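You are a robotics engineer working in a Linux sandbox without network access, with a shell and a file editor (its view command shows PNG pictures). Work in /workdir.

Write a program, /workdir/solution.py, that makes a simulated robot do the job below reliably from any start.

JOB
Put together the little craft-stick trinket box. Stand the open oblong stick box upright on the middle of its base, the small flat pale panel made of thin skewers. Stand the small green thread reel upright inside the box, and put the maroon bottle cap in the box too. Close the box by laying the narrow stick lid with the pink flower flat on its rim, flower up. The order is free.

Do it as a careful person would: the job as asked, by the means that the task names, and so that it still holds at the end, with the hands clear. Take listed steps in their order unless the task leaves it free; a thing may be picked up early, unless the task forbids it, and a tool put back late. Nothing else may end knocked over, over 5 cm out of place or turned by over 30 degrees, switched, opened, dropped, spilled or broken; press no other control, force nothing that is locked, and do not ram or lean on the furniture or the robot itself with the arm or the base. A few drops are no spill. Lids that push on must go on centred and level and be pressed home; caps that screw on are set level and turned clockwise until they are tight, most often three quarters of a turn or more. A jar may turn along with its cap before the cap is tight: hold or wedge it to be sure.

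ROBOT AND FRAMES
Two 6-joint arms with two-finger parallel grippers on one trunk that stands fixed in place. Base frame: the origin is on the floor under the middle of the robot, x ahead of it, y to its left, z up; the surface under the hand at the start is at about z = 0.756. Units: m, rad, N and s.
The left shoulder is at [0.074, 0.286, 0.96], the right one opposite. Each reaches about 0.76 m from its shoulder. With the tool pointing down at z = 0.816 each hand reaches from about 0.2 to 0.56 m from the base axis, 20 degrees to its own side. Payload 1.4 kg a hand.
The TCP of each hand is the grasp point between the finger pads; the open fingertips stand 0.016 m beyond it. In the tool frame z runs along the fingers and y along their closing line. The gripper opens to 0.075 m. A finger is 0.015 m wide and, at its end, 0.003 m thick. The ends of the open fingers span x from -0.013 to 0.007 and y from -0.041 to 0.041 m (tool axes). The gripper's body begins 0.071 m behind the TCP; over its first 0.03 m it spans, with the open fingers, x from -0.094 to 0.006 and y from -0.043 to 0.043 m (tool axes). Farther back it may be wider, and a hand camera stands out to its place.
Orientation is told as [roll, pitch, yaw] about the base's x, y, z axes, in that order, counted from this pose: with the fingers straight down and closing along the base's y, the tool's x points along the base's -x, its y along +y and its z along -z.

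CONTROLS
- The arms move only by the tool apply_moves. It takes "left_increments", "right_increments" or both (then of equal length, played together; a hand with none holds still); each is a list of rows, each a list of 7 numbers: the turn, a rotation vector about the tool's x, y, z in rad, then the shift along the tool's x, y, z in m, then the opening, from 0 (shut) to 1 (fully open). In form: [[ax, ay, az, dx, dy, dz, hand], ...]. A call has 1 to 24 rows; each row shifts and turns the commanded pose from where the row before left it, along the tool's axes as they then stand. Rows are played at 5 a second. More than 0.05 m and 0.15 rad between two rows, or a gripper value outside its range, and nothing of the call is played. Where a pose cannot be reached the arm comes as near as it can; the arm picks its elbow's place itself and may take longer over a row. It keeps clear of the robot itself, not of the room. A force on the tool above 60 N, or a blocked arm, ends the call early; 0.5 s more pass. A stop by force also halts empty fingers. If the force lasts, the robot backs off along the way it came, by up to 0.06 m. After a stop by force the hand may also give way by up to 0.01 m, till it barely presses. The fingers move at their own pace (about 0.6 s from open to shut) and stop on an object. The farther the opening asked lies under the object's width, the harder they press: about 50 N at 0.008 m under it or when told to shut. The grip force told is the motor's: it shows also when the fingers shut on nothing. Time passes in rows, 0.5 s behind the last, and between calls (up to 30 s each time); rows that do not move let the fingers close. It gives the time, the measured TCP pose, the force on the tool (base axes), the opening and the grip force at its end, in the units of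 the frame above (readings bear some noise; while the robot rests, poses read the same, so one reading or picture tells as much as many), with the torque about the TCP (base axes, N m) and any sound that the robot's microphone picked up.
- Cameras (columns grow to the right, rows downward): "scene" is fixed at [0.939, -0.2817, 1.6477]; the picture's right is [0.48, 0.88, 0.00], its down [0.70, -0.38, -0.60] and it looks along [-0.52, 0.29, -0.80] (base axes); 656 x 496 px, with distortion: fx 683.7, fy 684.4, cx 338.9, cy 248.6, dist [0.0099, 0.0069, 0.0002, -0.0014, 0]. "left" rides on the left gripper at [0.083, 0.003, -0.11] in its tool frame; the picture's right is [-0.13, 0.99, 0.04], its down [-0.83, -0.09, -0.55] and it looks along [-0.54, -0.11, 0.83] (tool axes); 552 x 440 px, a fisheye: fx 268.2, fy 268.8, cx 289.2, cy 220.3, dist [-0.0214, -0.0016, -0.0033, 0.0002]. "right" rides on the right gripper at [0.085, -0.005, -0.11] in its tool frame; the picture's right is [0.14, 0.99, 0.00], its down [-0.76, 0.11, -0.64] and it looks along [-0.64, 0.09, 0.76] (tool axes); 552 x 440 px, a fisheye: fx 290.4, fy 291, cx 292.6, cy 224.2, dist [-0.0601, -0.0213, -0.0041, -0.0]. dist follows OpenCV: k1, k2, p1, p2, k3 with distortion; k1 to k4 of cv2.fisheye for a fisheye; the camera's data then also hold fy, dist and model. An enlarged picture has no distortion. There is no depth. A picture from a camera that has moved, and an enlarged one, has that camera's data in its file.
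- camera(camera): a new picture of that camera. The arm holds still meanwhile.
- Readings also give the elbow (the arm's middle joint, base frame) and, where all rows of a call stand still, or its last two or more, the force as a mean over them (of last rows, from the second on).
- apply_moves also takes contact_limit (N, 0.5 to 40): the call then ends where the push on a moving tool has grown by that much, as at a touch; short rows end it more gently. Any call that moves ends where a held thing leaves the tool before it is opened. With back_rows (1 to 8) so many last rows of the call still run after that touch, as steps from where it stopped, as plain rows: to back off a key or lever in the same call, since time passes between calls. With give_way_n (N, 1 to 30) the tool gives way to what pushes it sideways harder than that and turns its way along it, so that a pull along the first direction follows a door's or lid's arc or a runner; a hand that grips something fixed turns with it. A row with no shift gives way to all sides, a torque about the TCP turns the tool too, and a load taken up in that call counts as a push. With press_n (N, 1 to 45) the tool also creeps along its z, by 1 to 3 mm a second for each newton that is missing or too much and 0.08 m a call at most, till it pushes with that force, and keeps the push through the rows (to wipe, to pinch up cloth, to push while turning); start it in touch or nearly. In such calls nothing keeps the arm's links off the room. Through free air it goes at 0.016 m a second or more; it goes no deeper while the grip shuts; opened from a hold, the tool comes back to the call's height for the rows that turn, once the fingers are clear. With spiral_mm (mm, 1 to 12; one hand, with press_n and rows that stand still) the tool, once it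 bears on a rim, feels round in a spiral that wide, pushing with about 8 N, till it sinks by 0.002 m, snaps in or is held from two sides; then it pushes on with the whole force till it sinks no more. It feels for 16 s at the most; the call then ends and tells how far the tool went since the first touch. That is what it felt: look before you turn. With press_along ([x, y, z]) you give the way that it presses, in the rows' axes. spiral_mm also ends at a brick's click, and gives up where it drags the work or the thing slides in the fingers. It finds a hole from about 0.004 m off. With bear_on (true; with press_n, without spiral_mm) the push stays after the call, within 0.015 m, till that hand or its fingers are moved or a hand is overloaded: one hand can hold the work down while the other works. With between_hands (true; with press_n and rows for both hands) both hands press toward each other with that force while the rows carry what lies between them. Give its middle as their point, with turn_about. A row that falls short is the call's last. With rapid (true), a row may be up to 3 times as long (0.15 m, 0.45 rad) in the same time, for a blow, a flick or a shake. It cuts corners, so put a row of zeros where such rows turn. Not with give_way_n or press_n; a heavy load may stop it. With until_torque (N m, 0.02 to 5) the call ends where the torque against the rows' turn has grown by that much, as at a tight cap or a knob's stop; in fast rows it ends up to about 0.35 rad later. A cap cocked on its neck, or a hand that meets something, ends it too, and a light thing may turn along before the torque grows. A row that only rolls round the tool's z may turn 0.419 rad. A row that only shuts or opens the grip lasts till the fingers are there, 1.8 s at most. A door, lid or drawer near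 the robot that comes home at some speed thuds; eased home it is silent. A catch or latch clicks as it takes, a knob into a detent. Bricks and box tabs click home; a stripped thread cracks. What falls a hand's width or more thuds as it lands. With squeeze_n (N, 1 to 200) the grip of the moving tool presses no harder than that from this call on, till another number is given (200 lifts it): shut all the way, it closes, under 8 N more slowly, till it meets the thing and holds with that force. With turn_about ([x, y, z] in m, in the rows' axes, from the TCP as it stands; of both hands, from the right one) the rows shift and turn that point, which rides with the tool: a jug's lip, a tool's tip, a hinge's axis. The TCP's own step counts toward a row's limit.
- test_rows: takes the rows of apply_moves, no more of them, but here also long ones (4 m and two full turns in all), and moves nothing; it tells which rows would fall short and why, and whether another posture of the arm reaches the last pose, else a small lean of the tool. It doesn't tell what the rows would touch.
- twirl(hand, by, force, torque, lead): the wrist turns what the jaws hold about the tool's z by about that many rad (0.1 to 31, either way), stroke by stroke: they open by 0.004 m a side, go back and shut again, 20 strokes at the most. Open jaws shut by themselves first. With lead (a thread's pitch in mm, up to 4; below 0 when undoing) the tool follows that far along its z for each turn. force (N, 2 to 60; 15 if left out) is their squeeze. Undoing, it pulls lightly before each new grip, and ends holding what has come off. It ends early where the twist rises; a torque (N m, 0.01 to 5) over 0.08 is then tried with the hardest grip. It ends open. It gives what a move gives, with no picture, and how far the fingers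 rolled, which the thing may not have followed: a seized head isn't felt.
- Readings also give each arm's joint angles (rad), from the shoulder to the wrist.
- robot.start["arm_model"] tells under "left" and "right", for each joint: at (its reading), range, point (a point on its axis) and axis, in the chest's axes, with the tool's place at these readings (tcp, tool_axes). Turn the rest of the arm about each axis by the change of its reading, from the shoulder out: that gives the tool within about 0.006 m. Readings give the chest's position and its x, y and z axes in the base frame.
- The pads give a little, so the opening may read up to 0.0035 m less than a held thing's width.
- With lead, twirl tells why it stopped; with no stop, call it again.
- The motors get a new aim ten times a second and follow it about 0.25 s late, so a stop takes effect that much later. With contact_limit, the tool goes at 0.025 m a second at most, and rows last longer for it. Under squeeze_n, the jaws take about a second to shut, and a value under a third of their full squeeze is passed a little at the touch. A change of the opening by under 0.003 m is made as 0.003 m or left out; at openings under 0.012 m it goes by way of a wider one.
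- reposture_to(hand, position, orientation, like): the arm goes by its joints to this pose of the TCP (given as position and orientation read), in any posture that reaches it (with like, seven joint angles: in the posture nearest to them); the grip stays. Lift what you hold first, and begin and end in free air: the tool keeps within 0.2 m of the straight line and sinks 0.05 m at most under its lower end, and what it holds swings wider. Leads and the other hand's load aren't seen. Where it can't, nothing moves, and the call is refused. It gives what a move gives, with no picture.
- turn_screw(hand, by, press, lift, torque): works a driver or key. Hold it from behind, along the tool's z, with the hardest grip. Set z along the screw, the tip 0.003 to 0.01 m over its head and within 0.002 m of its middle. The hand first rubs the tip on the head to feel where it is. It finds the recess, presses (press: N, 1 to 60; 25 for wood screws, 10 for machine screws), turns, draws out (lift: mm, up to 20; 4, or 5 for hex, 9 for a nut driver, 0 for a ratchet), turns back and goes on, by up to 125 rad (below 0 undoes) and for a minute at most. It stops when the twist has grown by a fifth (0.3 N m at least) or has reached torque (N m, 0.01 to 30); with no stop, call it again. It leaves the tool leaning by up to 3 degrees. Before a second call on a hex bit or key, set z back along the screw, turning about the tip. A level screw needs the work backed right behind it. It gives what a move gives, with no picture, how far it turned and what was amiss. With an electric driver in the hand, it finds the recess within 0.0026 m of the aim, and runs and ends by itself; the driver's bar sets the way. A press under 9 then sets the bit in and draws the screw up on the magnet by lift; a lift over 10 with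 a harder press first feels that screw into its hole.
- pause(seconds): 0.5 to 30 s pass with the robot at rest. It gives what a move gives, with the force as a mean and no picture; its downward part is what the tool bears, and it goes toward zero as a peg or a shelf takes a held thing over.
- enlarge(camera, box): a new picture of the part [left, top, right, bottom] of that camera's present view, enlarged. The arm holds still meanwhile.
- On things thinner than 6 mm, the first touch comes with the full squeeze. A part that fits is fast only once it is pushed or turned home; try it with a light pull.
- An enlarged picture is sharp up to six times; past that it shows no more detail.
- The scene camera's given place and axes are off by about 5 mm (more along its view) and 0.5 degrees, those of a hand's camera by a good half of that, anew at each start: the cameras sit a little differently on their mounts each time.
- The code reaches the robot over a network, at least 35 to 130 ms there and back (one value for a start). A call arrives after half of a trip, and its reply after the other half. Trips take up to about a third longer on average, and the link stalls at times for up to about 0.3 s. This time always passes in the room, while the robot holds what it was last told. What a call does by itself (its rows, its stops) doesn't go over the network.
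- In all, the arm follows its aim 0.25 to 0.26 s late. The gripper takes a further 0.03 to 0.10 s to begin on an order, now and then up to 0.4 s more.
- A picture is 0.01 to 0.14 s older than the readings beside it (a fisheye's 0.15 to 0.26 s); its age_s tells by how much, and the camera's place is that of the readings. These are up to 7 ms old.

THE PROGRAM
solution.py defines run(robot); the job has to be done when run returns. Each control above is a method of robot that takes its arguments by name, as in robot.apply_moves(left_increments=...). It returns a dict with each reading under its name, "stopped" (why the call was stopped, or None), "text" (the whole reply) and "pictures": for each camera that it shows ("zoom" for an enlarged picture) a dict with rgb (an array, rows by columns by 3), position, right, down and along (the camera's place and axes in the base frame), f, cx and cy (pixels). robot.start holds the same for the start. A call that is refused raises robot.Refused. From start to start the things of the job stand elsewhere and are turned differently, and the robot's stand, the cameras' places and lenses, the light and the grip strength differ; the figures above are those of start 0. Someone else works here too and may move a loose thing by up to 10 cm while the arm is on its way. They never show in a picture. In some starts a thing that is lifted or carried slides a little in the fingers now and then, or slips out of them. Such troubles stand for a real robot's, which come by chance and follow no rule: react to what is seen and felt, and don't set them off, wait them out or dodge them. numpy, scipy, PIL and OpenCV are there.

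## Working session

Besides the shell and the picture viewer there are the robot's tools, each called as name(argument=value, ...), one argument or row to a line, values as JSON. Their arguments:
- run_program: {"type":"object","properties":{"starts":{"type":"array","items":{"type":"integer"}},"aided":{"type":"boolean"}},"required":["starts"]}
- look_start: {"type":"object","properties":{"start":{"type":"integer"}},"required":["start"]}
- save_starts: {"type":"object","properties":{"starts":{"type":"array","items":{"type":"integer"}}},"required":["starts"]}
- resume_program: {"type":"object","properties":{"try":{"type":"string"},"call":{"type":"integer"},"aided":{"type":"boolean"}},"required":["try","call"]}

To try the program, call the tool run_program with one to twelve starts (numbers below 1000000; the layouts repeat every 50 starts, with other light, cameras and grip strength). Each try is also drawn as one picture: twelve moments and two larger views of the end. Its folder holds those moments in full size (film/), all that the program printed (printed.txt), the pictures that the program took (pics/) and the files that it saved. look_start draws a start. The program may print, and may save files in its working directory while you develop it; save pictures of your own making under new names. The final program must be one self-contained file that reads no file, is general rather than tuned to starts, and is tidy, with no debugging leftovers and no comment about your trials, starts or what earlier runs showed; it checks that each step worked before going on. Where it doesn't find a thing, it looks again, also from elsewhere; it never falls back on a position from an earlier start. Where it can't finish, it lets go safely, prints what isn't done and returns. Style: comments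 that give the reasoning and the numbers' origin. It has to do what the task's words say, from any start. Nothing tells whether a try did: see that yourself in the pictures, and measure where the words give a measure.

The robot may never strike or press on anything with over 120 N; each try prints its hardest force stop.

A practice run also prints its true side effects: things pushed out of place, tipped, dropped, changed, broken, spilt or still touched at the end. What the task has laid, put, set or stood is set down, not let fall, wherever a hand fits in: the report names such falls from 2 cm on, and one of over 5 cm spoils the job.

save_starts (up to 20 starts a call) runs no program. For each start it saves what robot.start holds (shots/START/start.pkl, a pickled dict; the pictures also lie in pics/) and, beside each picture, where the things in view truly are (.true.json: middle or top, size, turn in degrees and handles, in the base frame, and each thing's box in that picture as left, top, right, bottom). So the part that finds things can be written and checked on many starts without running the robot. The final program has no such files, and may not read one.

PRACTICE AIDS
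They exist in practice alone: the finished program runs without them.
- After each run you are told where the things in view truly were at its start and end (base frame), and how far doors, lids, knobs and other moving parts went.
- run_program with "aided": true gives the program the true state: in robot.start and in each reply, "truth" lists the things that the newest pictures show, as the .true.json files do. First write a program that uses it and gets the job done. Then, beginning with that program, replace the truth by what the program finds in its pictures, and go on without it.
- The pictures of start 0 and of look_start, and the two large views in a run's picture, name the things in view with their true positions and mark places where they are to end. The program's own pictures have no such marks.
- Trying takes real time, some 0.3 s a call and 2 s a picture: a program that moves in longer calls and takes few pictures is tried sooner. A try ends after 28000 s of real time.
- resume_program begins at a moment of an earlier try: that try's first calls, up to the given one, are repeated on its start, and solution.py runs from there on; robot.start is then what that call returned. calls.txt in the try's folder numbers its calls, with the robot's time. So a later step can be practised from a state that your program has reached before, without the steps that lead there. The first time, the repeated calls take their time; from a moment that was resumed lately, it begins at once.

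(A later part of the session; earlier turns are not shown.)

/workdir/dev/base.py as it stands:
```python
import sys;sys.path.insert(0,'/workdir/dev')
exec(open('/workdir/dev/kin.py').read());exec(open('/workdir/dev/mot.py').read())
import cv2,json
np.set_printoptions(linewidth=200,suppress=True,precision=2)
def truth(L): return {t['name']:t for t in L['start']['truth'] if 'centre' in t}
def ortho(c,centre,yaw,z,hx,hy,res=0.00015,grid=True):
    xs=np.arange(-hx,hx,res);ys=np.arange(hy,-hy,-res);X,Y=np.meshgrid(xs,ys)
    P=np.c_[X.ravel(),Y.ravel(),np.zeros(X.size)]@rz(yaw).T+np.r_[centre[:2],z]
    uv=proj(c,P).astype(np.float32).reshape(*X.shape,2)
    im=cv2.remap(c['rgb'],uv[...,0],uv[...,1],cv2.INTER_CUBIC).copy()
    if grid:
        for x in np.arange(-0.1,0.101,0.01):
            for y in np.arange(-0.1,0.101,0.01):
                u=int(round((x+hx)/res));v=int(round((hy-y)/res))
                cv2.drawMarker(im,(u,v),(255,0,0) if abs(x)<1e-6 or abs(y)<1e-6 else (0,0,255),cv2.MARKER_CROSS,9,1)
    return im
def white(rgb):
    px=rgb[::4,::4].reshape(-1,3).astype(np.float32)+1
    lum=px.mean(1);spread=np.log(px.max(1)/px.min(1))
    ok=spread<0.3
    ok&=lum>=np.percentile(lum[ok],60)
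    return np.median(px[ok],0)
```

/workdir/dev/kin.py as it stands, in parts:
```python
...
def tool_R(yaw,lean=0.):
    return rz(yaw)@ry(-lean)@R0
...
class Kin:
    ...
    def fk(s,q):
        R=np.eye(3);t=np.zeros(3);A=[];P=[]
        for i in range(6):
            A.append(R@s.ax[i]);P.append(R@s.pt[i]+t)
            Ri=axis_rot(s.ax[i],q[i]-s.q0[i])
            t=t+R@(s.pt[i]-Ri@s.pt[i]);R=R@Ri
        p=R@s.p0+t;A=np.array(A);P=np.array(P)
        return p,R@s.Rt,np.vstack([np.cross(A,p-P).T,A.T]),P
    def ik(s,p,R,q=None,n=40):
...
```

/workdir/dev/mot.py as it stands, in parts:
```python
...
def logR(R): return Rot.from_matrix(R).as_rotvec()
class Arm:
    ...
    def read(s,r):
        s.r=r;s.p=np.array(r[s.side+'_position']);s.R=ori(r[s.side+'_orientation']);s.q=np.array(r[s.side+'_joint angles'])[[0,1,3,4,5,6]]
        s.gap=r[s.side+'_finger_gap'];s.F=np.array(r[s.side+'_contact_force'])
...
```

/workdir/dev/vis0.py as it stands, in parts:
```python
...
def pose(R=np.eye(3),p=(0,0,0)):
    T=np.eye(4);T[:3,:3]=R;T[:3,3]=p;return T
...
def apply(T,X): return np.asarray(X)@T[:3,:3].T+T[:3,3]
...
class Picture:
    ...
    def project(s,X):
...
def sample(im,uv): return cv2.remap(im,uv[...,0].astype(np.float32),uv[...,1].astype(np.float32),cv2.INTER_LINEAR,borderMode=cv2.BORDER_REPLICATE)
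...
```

View /workdir/dev/a.png

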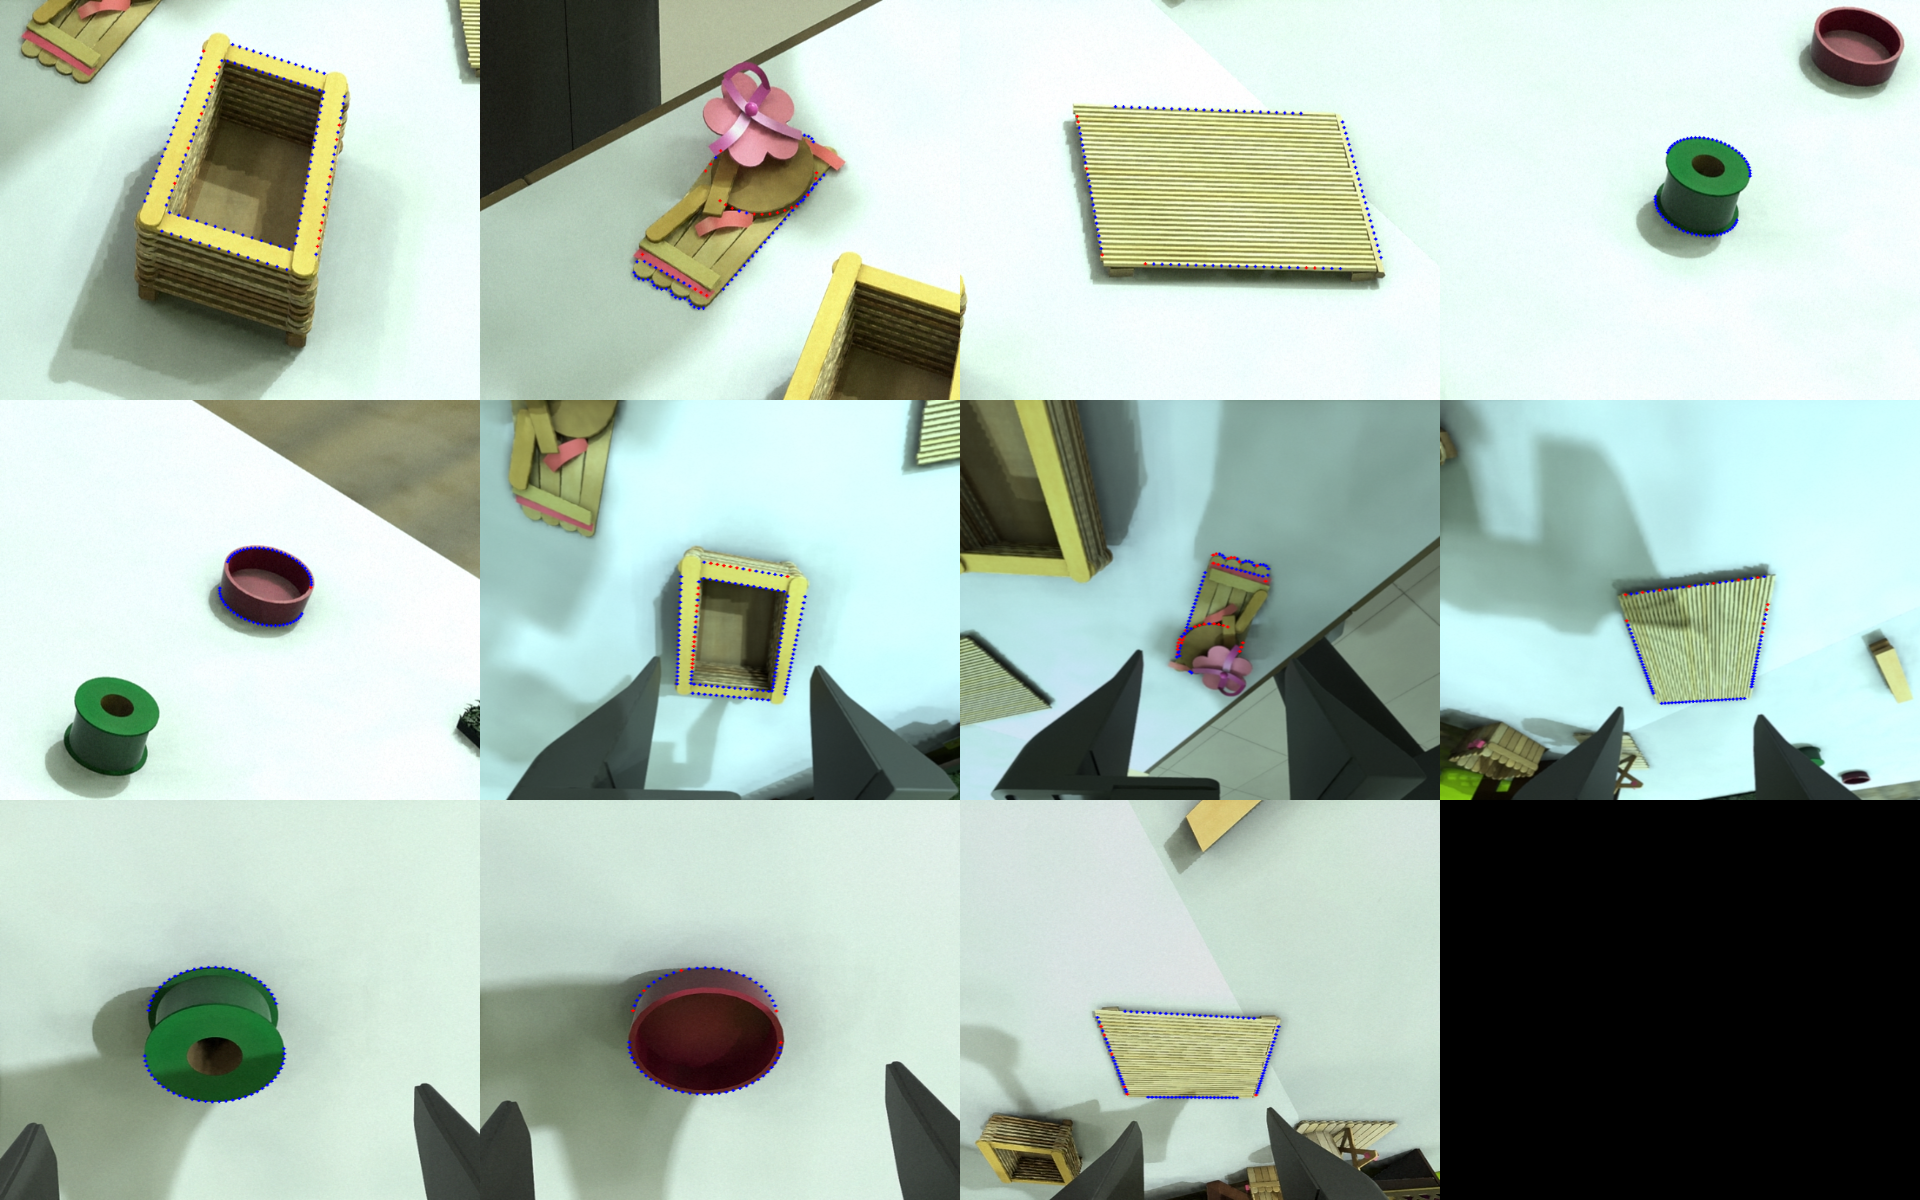

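```bash
cd /workdir; cat > dev/ld.py <<'E'
exec(open('dev/ba.py').read().split("\nif __name__")[0])
V,data=pickle.load(open('dev/ba.pkl','rb'))
E
python3 - <<'E'
exec(open('dev/ld.py').read())
D=[d for d in data['maroon bottle cap'] if d['side']!='scene']
ims=[]
for d in D[::4][:4]:
    pic=Picture(d['z']);X,Y=np.meshgrid(np.arange(-.024,.024,1e-4),np.arange(.024,-.024,-1e-4))
    uv=pic.project(apply(inv(pic.pose)@d['To'],np.c_[X.ravel(),Y.ravel(),np.full(X.size,0.0117)])).reshape(*X.shape,2)
    im=sample(d['z']['rgb'],uv);cv2.circle(im,(240,240),175,(0,255,0),1);ims.append(cv2.resize(im,(400,400)))
L=pickle.load(open('runs/007_start12/log.pkl','rb'))
t=[cv2.resize(x['zoom']['rgb'],(400,400)) for x in L['tips']]
print([x['gap'] for x in L['tips']])
cv2.imwrite('dev/a.png',np.vstack([np.hstack(ims),np.hstack([t[0],t[1],t[2],t[3]])])[...,::-1])
np.set_printoptions(precision=1)
for f in ('start12',):
  for side in ('right','left'):
    for n in ('stick box','green thread reel','skewer panel'):
      for d in data[n]:
        if f in d['f'] and d['side']==side and d['q'][0]>0.7:
            h=d['h'];C=d['T']@inv(d['To']);Tt=C@pose(h['R'],h['p'])
            print(side[0],n[:3],h['tag'][0],np.round(h['q'],2).tolist(),'dp',(Tt[:3,3]-h['p'])*1e3,'dR',np.degrees(logR(C[:3,:3])))
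E
```

```text
[0.0751, 0.0381, 0.0, 0.0751, 0.0381, 0.0]
r sti p [0.54, 1.05, 0.71, 1.06, 1.44, -0.39] dp [ 5.9  5.3 -5.9] dR [ 0.6 -0.1 -1.6]
r sti s [0.55, 1.06, 0.69, 1.06, 1.44, -0.39] dp [ 5.6  5.5 -5.6] dR [ 0.2  0.1 -1.5]
r sti s [0.56, 1.1, 0.62, 1.09, 1.44, -0.38] dp [ 5.5  5.4 -6. ] dR [ 0.2  0.2 -1.5]
r sti s [0.55, 1.09, 0.67, 1.07, 1.44, -0.38] dp [ 4.4  7.5 -6.4] dR [ 0.1  0.4 -1.3]
r sti s [0.55, 1.08, 0.71, 1.06, 1.44, -0.39] dp [ 3.8  8.5 -7. ] dR [-0.  -0.1 -1.3]
r sti s [0.54, 1.05, 0.76, 1.03, 1.44, -0.39] dp [ 4.2  7.5 -6.7] dR [ 0.3  0.5 -1.3]
r sti s [0.54, 1.05, 0.73, 1.04, 1.44, -0.39] dp [ 5.1  5.4 -6.6] dR [-0.  -0.1 -1.5]
r sti s [0.54, 1.12, 0.56, 1.12, 1.44, -0.39] dp [ 3.9  8.1 -5.4] dR [-0.  -0.1 -1.3]
r sti s [0.54, 1.08, 0.71, 1.05, 1.44, -0.39] dp [ 6.2  6.  -7. ] dR [ 0.   1.2 -1.3]
r sti s [0.54, 1.09, 0.65, 1.11, 1.44, -0.39] dp [ 5.   5.7 -6.9] dR [-0.2 -0.2 -1.5]
r sti s [0.54, 1.07, 0.7, 1.05, 1.44, -0.39] dp [ 6.   5.5 -5.8] dR [ 0.3  0.4 -1.5]
r sti p [0.5, 0.96, 0.94, 0.91, 1.21, -0.78] dp [ 2.1  9.3 -4.7] dR [ 0.   0.2 -1. ]
r sti p [0.51, 0.91, 1.01, 0.83, 1.27, -0.63] dp [ 3.1  9.  -4.5] dR [ 0.2  0.1 -1.2]
r sti p [0.62, 1.0, 0.81, 1.04, 1.98, 0.94] dp [ 5.2 -0.1 -4.3] dR [ 1.8 -0.7 -1.1]
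r sti p [0.61, 0.98, 0.88, 0.97, 1.96, 0.86] dp [ 6.6 -1.8 -5.1] dR [ 1.8 -0.6 -1.4]
r sti p [0.56, 0.84, 1.18, 0.64, 1.59, 0.05] dp [ 6.6  5.6 -4.8] dR [ 1.  -0.3 -1.2]
l sti p [0.55, 1.06, 0.73, 1.0, 1.22, -0.74] dp [ 3.4 -0.1  0.6] dR [ 1.3 -2.9 -1.4]
l sti s [0.54, 1.05, 0.78, 0.97, 1.22, -0.75] dp [ 1.9 -3.7 -1. ] dR [ 1.  -3.3 -1.5]
l sti s [0.53, 1.04, 0.8, 0.97, 1.21, -0.76] dp [ 1.8 -4.  -1. ] dR [ 1.  -3.3 -1.5]
l sti s [0.54, 1.04, 0.78, 0.97, 1.21, -0.76] dp [ 3.2 -2.1 -0.6] dR [ 1.  -3.4 -1.3]
l sti s [0.55, 1.04, 0.75, 0.98, 1.21, -0.76] dp [ 3.3 -1.2 -0.1] dR [ 1.  -3.5 -1.2]
l sti s [0.56, 1.06, 0.7, 1.0, 1.21, -0.75] dp [ 2.9 -1.3  0.1] dR [ 1.  -3.5 -1.2]
l sti s [0.55, 1.06, 0.73, 0.99, 1.21, -0.75] dp [ 1.9 -3.6 -0.5] dR [ 0.9 -3.4 -1.5]
l sti s [0.55, 1.13, 0.57, 1.07, 1.21, -0.75] dp [ 1.2 -3.6  0.1] dR [ 1.  -3.6 -1.4]
l sti s [0.55, 1.09, 0.72, 1.0, 1.21, -0.75] dp [ 2.6 -1.9 -3.1] dR [ 1.1 -3.1 -1.4]
l sti s [0.55, 1.09, 0.66, 1.06, 1.21, -0.75] dp [ 2.8 -2.1 -1.5] dR [ 0.8 -3.4 -1.5]
l sti s [0.55, 1.08, 0.72, 1.0, 1.21, -0.75] dp [ 3.  -2.1 -0.7] dR [ 1.  -3.4 -1.4]
l sti p [0.54, 0.95, 0.97, 0.78, 1.18, -0.72] dp [ 1.8 -2.5  1. ] dR [ 1.3 -3.  -1.6]
l gre p [0.03, 0.69, 1.35, 1.08, 1.56, -1.18] dp [2.6 0.  4. ] dR [ 0.9 -1.8  0. ]
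l gre p [0.02, 0.68, 1.38, 1.07, 1.56, -1.26] dp [2.7 2.5 4.2] dR [ 0.8 -1.8  0. ]
l gre p [-0.16, 0.65, 1.42, 1.11, 1.08, -1.67] dp [2.7 2.6 0.8] dR [ 0.9 -2.   0. ]
l ske p [0.34, 0.97, 0.84, 1.11, 1.56, -0.05] dp [ 2.9  0.9 -0.1] dR [ 1.3 -2.3 -1.9]
l ske p [0.31, 0.67, 1.43, 0.57, 1.39, -0.36] dp [ 2.6 -1.3  1.3] dR [ 1.7 -2.5 -1.6]
l ske p [0.32, 0.67, 1.45, 0.54, 1.43, -0.27] dp [ 2.1 -1.5  1.5] dR [ 1.8 -2.4 -1.6]
```

View /workdir/dev/a.png

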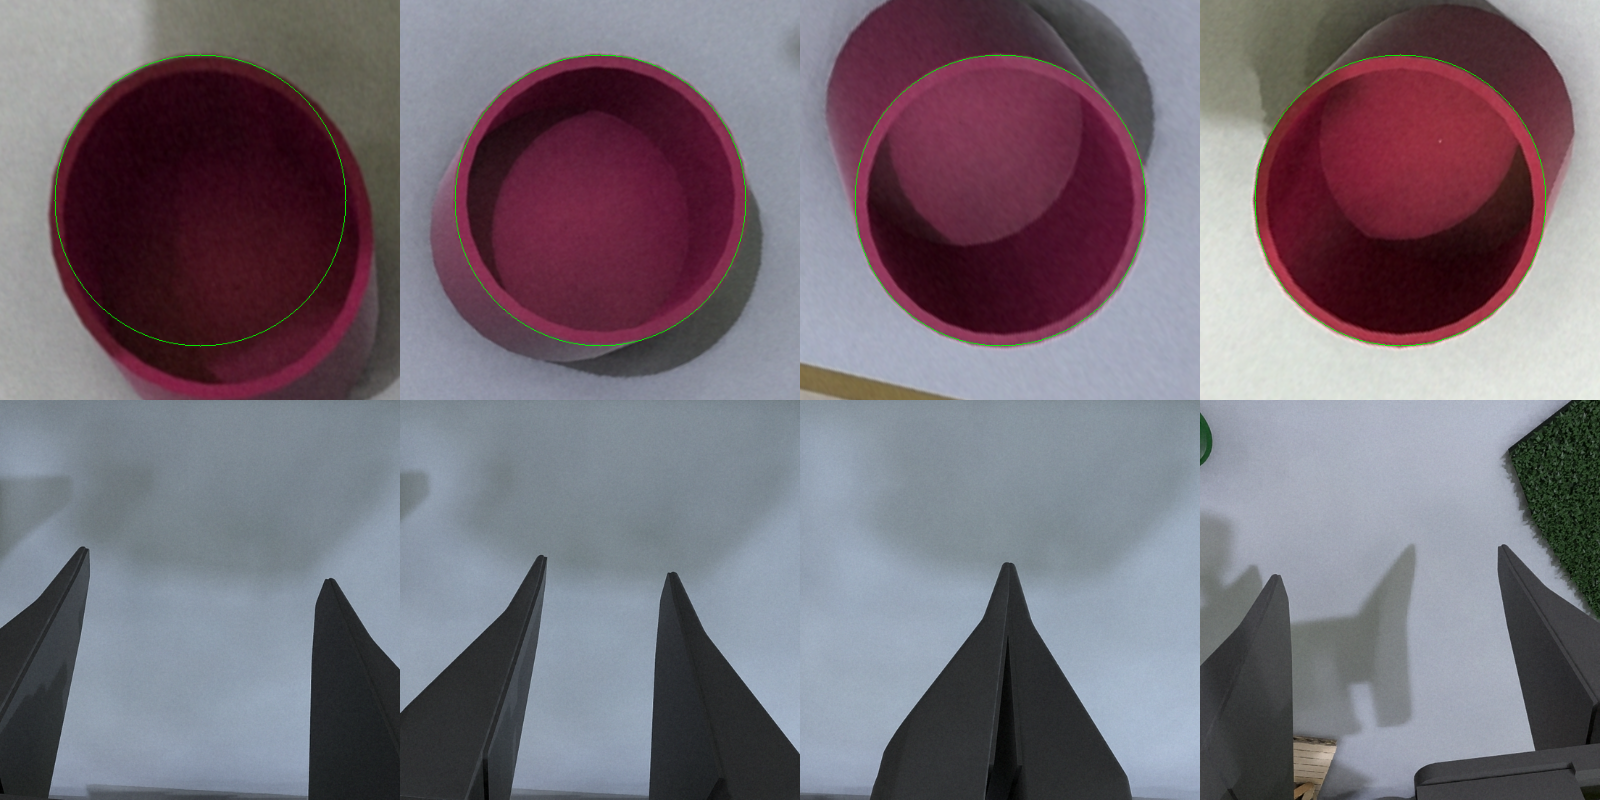

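```bash
cd /workdir; python3 - <<'E'
exec(open('dev/ld.py').read())
np.set_printoptions(precision=1)
def rays(pic,uv):
    c=pic.data;d=np.c_[(uv[:,0]-c['cx'])/c['f'],(uv[:,1]-c['cy'])/c['f'],np.ones(len(uv))];return d
prof=[]
for s in (8,12,19):
  L=pickle.load(open(f'runs/007_start{s}/log.pkl','rb'))
  for side in ('right','left'):
    A=[];b=[]
    for t in L['tips']:
        if t['side']!=side: continue
        pic=Picture(t['zoom']);Tc=inv(pose(t['R'],t['p']))@pic.pose
        # rectify on plane x=0.005 (tool)
        ys=np.arange(-0.06,0.06,1e-4);zs=np.arange(0.03,-0.05,-1e-4);Y,Z=np.meshgrid(ys,zs)
        uv=pic.project(apply(inv(Tc),np.c_[np.full(Y.size,0.005),Y.ravel(),Z.ravel()])).reshape(*Y.shape,2)
        l=sample(1-pic.maps['dark'],uv);m=l<0.55
        n,lab,st,_=cv2.connectedComponentsWithStats(m.astype(np.uint8))
        if t['gap']>0.01:
            for sg in (-1,1):
                col=np.abs(ys-sg*(t['gap']/2+0.003))<0.008;k=np.bincount(lab[450][col][m[450][col]]).argmax()
                mm=(lab==k)&(np.abs(Y-sg*t['gap']/2)<0.012);v,u=np.nonzero(mm);top=v.min();uu=u[v<top+10].mean()
                P=np.array([0.005,ys[0]+uu*1e-4,zs[top]]);d=P-Tc[:3,3];d/=np.linalg.norm(d);Q=np.eye(3)-np.outer(d,d)
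                # unknown: x,y0,z,thick
                M=np.c_[np.eye(3),[0,sg,0]];A.append(Q@M);b.append(Q@(Tc[:3,3]-[0,sg*t['gap']/2,0]))
        else:
            k=lab[450,600] if m[450,600] else np.bincount(lab[450][m[450]]).argmax();mm=lab==k;v,u=np.nonzero(mm);top=v.min()
            prof.append([np.ptp(u[v==top+d])/20 for d in range(10,560,40)])
    x=np.linalg.lstsq(np.vstack(A),np.concatenate(b),rcond=None)[0];print(s,side,x*1e3,'cam',Tc[:3,3]*1e3,np.abs(np.vstack(A)@x-np.concatenate(b)).max()*1e3)
print(np.arange(10,560,40)/10);print(np.median(prof,0))
# tilt model
for s in (8,12,19):
  L=pickle.load(open(f'runs/007_start{s}/log.pkl','rb'))
  for side in ('right','left'):
    k=Kin(L['start'],side);A=[];b=[];nm=[]
    for n in data:
      for d in data[n]:
        if f'007_start{s}/' in d['f'] and d['side']==side and d['q'][0]>0.6 and d['h']['tag']=='pose':
            h=d['h'];w=logR((d['T']@inv(d['To']))[:3,:3]);J=k.fk(h['q'])[2][3:]
            A.append(np.c_[J[:2,3:],h['R'][:2,:2],np.eye(2)]);b.append(np.degrees(w[:2]));nm.append(n.split()[-1][:3])
    A=np.vstack(A);b=np.concatenate(b);x=np.linalg.solve(A.T@A/.5**2+np.diag(np.array([3,3,3,.5,.5,.5,.5])**-2.),A.T@b/.5**2)
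    r=(A@x-b).reshape(-1,2);print(s,side,x,' '.join('%s%.1f'%(n,np.linalg.norm(e)) for n,e in zip(nm,r)))
E
```

```text
8 right [10.5 -0.3 13.3 -0.1] cam [  82.3   -5.7 -108.2] 3.075048937216985
8 left [ 23.1   2.2 -12.2  -3.9] cam [  83.8   11.7 -107.4] 4.584107756217632
12 right [9.3 1.4 7.7 1.7] cam [  88.    -8.8 -109.3] 0.2080916917112357
12 left [ 26.1   0.5 -18.1  -4.8] cam [  80.3    3.6 -112. ] 3.4012059004117354
19 right [10.8 -0.4 10.7  1.8] cam [  80.6   -4.1 -108.4] 0.10768748659620644
19 left [ 8.3 -3.1 17.   1.8] cam [  89.     6.6 -112.4] 0.1958050690953877
[ 1.  5.  9. 13. 17. 21. 25. 29. 33. 37. 41. 45. 49. 53.]
[ 1.7  2.6  3.3  4.   4.8  5.5  6.2  7.1  8.7 10.4 12.1 13.8 15.5 17.1]
8 right [ 2.2 -0.9  1.1 -0.1 -0.8 -0.2 -0.4] box0.2 box0.3 box0.1 box0.7 box0.8 box0.8 pan3.1 pan0.5 pan0.5 lid0.7 lid0.6 lid0.8 lid1.0 lid1.1 lid0.7
8 left [ 1.5  1.1 -3.1  0.4  0.1  0.4 -1.7] box0.4 box0.6 box0.5 pan1.5 pan0.6 pan0.3 ree0.5 ree0.5 ree1.0 cap0.3 cap0.6 cap1.5 cap1.3 cap0.3 cap0.7
12 right [-0.8 -0.2  1.8  0.2  0.1 -0.1 -0. ] box0.1 box0.4 box0.3 box0.6 box0.6 box0.2 lid0.6 lid0.2 lid0.6 lid0.4 lid0.9 lid0.4
12 left [-0.2  1.1 -2.3 -0.1  0.2 -0.4 -1. ] box0.4 box0.2 box0.4 pan0.7 pan0.3 pan0.4 ree0.4 ree0.5 ree0.3 cap0.4 cap0.4 cap0.4 cap0.3 cap0.5 cap1.2
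19 right [ 1.6  0.6 -1.   0.3  0.1  0.3  0.2] box0.6 box0.3 box0.5 box0.3 box0.3 box0.2 lid0.3 lid0.2 lid0.7 lid0.5
19 left [ 0.2  0.   0.6  0.  -0.3  0.4 -0.3] pan0.5 pan0.6 pan0.2 ree0.2 ree0.7 ree0.7 cap1.6 cap1.6 cap0.9 cap0.9 cap0.6 cap0.6
```

```bash
cd /workdir; python3 - <<'E'
exec(open('dev/base.py').read())
for s in range(30):
    S=pickle.load(open(f'shots/{s}/start.pkl','rb'));T={t['name']:t for t in json.load(open(f'shots/{s}/pics/000_scene.true.json'))['things'] if 'centre' in t}
    K={k:Kin(S,k) for k in ('right','left')}
    def need(c,yaws,z,sides=('right','left')):
        o=[]
        for side in sides:
            k=K[side];p=np.r_[c[:2],z];rad=np.arctan2(*(p-k.pt[0])[1::-1]);best=None
            for lean in (0,10,20,30,40,50):
                for y in yaws:
                    rel=(y-rad+np.pi)%(2*np.pi)-np.pi
                    if abs(rel)>2.0: continue
                    q,ok=k.ik(p,tool_R(y,np.radians(lean)),np.array([rad*k.ax[0][2],1,0.9,0.9,1.57,rel*k.ax[0][2]]),25)
                    if ok and q[2]>0.3: best=(lean,round(np.degrees(rel)));break
                if best: break
            o.append('%s r%.2f %s'%(side[0],np.linalg.norm((p-k.pt[0])[:2]),best))
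        return ' '.join(o)
    P=T['skewer panel'];y=np.radians(P['yaw']+86);B=T['stick box'];yb=np.radians(B['yaw']+3);Ld=T['flower lid'];yl=np.radians(Ld['yaw']-6)
    z=P['foot_top_z'][0]
    print(s,'panel',need(P['centre'],[y,y+np.pi],z+0.08),'| box',need(B['centre'],[yb,yb+np.pi],z+0.07,['right']),'| lid',need(Ld['centre'],[yl,yl+np.pi],z+0.04,['right']))
E
```

```text
0 panel r r0.57 None l r0.59 (30, -35) | box r r0.48 (0, -25) | lid r r0.33 (0, 79)
1 panel r r0.58 (30, 37) l r0.55 None | box r r0.55 (30, -50) | lid r r0.38 (0, 83)
2 panel r r0.54 None l r0.56 (30, -33) | box r r0.46 (0, 17) | lid r r0.36 (0, -89)
3 panel r r0.52 (10, 39) l r0.53 (20, -71) | box r r0.56 (30, 39) | lid r r0.43 (0, 61)
4 panel r r0.56 (30, -11) l r0.54 (20, 55) | box r r0.46 (0, 55) | lid r r0.31 (0, -44)
5 panel r r0.44 (0, 33) l r0.55 (50, -74) | box r r0.53 (20, -62) | lid r r0.34 (0, -14)
6 panel r r0.58 (40, 56) l r0.72 None | box r r0.56 (20, 2) | lid r r0.38 (0, -11)
7 panel r r0.54 (20, 12) l r0.55 None | box r r0.45 (0, -71) | lid r r0.34 (0, 82)
8 panel r r0.58 (30, -36) l r0.49 (10, 31) | box r r0.51 (10, -21) | lid r r0.41 (0, 52)
9 panel r r0.58 None l r0.62 (50, -47) | box r r0.52 (10, -76) | lid r r0.33 (0, -50)
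10 panel r r0.52 (20, 10) l r0.64 None | box r r0.49 (10, 2) | lid r r0.35 (0, -60)
11 panel r r0.62 None l r0.50 (10, -33) | box r r0.54 (20, -50) | lid r r0.43 (0, -64)
12 panel r r0.64 None l r0.50 (10, 12) | box r r0.54 (20, 20) | lid r r0.47 (0, 48)
13 panel r r0.49 (10, -41) l r0.62 (40, 24) | box r r0.44 (0, -69) | lid r r0.29 (0, 37)
14 panel r r0.47 (0, 67) l r0.63 (50, -48) | box r r0.41 (0, -37) | lid r r0.36 (0, 53)
15 panel r r0.59 (40, -56) l r0.58 (30, 6) | box r r0.51 (10, 59) | lid r r0.33 (0, 47)
16 panel r r0.53 (20, -36) l r0.64 (50, 25) | box r r0.47 (0, -11) | lid r r0.32 (0, -8)
17 panel r r0.48 (0, 70) l r0.46 (0, -30) | box r r0.53 None | lid r r0.40 (0, -8)
18 panel r r0.60 (40, -33) l r0.60 (40, 27) | box r r0.44 (0, -24) | lid r r0.42 (0, -49)
19 panel r r0.65 (50, 26) l r0.48 (0, 88) | box r r0.44 (0, -38) | lid r r0.44 (0, -2)
20 panel r r0.61 (40, 25) l r0.68 None | box r r0.54 (20, 17) | lid r r0.43 (0, 68)
21 panel r r0.49 (10, -40) l r0.59 (30, 27) | box r r0.49 (0, 70) | lid r r0.32 (0, -20)
22 panel r r0.44 (0, -81) l r0.57 (30, -9) | box r r0.39 (0, 28) | lid r r0.28 (0, 61)
23 panel r r0.56 (30, 45) l r0.62 None | box r r0.52 (10, 40) | lid r r0.39 (0, -1)
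24 panel r r0.53 (20, -61) l r0.70 None | box r r0.42 (0, -11) | lid r r0.29 (0, -71)
25 panel r r0.59 (40, -40) l r0.66 (50, 18) | box r r0.53 (20, 4) | lid r r0.33 (0, -41)
26 panel r r0.57 (30, 40) l r0.53 (20, -74) | box r r0.50 (10, -21) | lid r r0.39 (0, 80)
27 panel r r0.46 (0, 78) l r0.59 (30, -33) | box r r0.51 (10, 63) | lid r r0.32 (0, 5)
28 panel r r0.66 None l r0.52 (20, -67) | box r r0.60 (30, -11) | lid r r0.42 (0, 27)
29 panel r r0.40 (0, -28) l r0.60 (40, 43) | box r r0.40 (0, 89) | lid r r0.27 (0, -84)
```

```bash
cd /workdir; ls; ls dev; wc -l dev/*.py; cat dev/kin.py dev/mot.py
```

```text
dev
pics
runs
shots
solution.py
start0
a.png
b.png
ba.pkl
ba.py
base.py
exp1.py
exp2.py
exp3.py
exp4.py
fits.pkl
kin.py
ld.py
m0.png
m1.png
m2.png
m3.png
m4.png
mont.py
mot.py
t1.py
vis0.py
   44 dev/ba.py
   22 dev/base.py
   35 dev/exp1.py
   37 dev/exp2.py
   13 dev/exp3.py
   46 dev/exp4.py
   36 dev/kin.py
    2 dev/ld.py
   17 dev/mont.py
   42 dev/mot.py
   33 dev/t1.py
  134 dev/vis0.py
  461 total
import numpy as np
from scipy.spatial.transform import Rotation as Rot
R0=np.diag([-1.,1.,-1.])
def rotv(v): return Rot.from_rotvec(v).as_matrix()
def rz(a): return rotv([0,0,a])
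def ry(a): return rotv([0,a,0])
def tool_R(yaw,lean=0.):
    return rz(yaw)@ry(-lean)@R0
def axis_rot(a,t):
    x,y,z=a;c=np.cos(t);s=np.sin(t);C=1-c
    return np.array([[c+x*x*C,x*y*C-z*s,x*z*C+y*s],[y*x*C+z*s,c+y*y*C,y*z*C-x*s],[z*x*C-y*s,z*y*C+x*s,c+z*z*C]])
class Kin:
    def __init__(s,start,side):
        m=start['arm_model'][side]; J=[0,1,3,4,5,6]; s.J=J
        c=np.array(start['chest position'])
        s.q0=np.array(m['at'])[J]; s.rng=np.array(m['range'])[J]
        s.pt=np.array(m['point'])[J]+c; s.ax=np.array(m['axis'])[J]; s.ax/=np.linalg.norm(s.ax,axis=1)[:,None]
        s.p0=np.array(m['tcp'])+c; s.Rt=Rot.from_matrix(np.array(m['tool_axes']).T).as_matrix()
    def fk(s,q):
        R=np.eye(3);t=np.zeros(3);A=[];P=[]
        for i in range(6):
            A.append(R@s.ax[i]);P.append(R@s.pt[i]+t)
            Ri=axis_rot(s.ax[i],q[i]-s.q0[i])
            t=t+R@(s.pt[i]-Ri@s.pt[i]);R=R@Ri
        p=R@s.p0+t;A=np.array(A);P=np.array(P)
        return p,R@s.Rt,np.vstack([np.cross(A,p-P).T,A.T]),P
    def ik(s,p,R,q=None,n=40):
        q=s.q0.copy() if q is None else q.copy()
        for i in range(n):
            pp,RR,J,_=s.fk(q)
            e=np.r_[p-pp,Rot.from_matrix(R@RR.T).as_rotvec()*0.2];J=J*np.r_[1,1,1,.2,.2,.2][:,None]
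            if np.linalg.norm(e)<2e-4: return q,True
            d=np.linalg.solve(J.T@J+1e-4*np.eye(6),J.T@e)
            d*=min(1,0.4/np.abs(d).max())
            q=np.clip(q+d,s.rng[:,0],s.rng[:,1])
        return q,False
import pickle
def ori(o): return Rot.from_euler('xyz',o).as_matrix()@R0
def logR(R): return Rot.from_matrix(R).as_rotvec()
class Arm:
    def __init__(s,robot,side):
        s.robot=robot;s.side=side;s.kin=Kin(robot.start,side);s.read(robot.start)
        s.cp,s.cR=s.p.copy(),s.R.copy();s.g=1.;s.trace=[]
    def read(s,r):
        s.r=r;s.p=np.array(r[s.side+'_position']);s.R=ori(r[s.side+'_orientation']);s.q=np.array(r[s.side+'_joint angles'])[[0,1,3,4,5,6]]
        s.gap=r[s.side+'_finger_gap'];s.F=np.array(r[s.side+'_contact_force'])
    def go(s,p,R,g=None,step=0.03,rs=0.12,**kw):
        if g is not None: s.g=g
        p=np.array(p,float);w=logR(s.cR.T@R)
        n=max(1,int(np.ceil(max(np.linalg.norm(p-s.cp)/step,np.linalg.norm(w)/rs))))
        rows=[];Q=s.cR
        for i in range(n):
            rows.append([*map(float,w/n),*map(float,Q.T@(p-s.cp)/n),float(s.g)]);Q=Q@rotv(w/n)
        for i in range(0,n,24):
            r=s.robot.apply_moves(**{s.side+'_increments':rows[i:i+24]},**kw);s.read(r)
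            if r['stopped']: print('STOP',r['stopped']);s.cp,s.cR=s.p.copy(),s.R.copy();return r
        s.cp,s.cR=p,R
        s.trace.append((p,R,s.p,s.R,s.q,s.F))
        return r
    def settle(s,p,R,n=6,tol=0.0006):
        es=[]
        for i in range(n):
            e=p-s.p;w=logR(R@s.R.T);es.append((round(np.linalg.norm(e)*1000,1),round(np.degrees(np.linalg.norm(w)),1)))
            if np.linalg.norm(e)<tol: break
            s.go(s.cp+0.9*e,rotv(0.9*w)@s.cR)
        return es
def proj(c,X):
    d=np.atleast_2d(X)-c['position'];x=d@c['right'];y=d@c['down'];z=d@c['along']
    fy=c.get('fy',c['f'])
    if c.get('model')=='fisheye':
        r=np.hypot(x,y)+1e-12;t=np.arctan2(r,z);k=c['dist'];t2=t*t
        s=t*(1+t2*(k[0]+t2*(k[1]+t2*(k[2]+t2*k[3]))))/r;x=x*s;y=y*s
    else:
        x=x/z;y=y/z
        if 'dist' in c:
            k1,k2,p1,p2,k3=c['dist'];r2=x*x+y*y;s=1+r2*(k1+r2*(k2+r2*k3))
            x,y=x*s+2*p1*x*y+p2*(r2+2*x*x),y*s+p1*(r2+2*y*y)+2*p2*x*y
    return np.c_[c['cx']+c['f']*x,c['cy']+fy*y]
```

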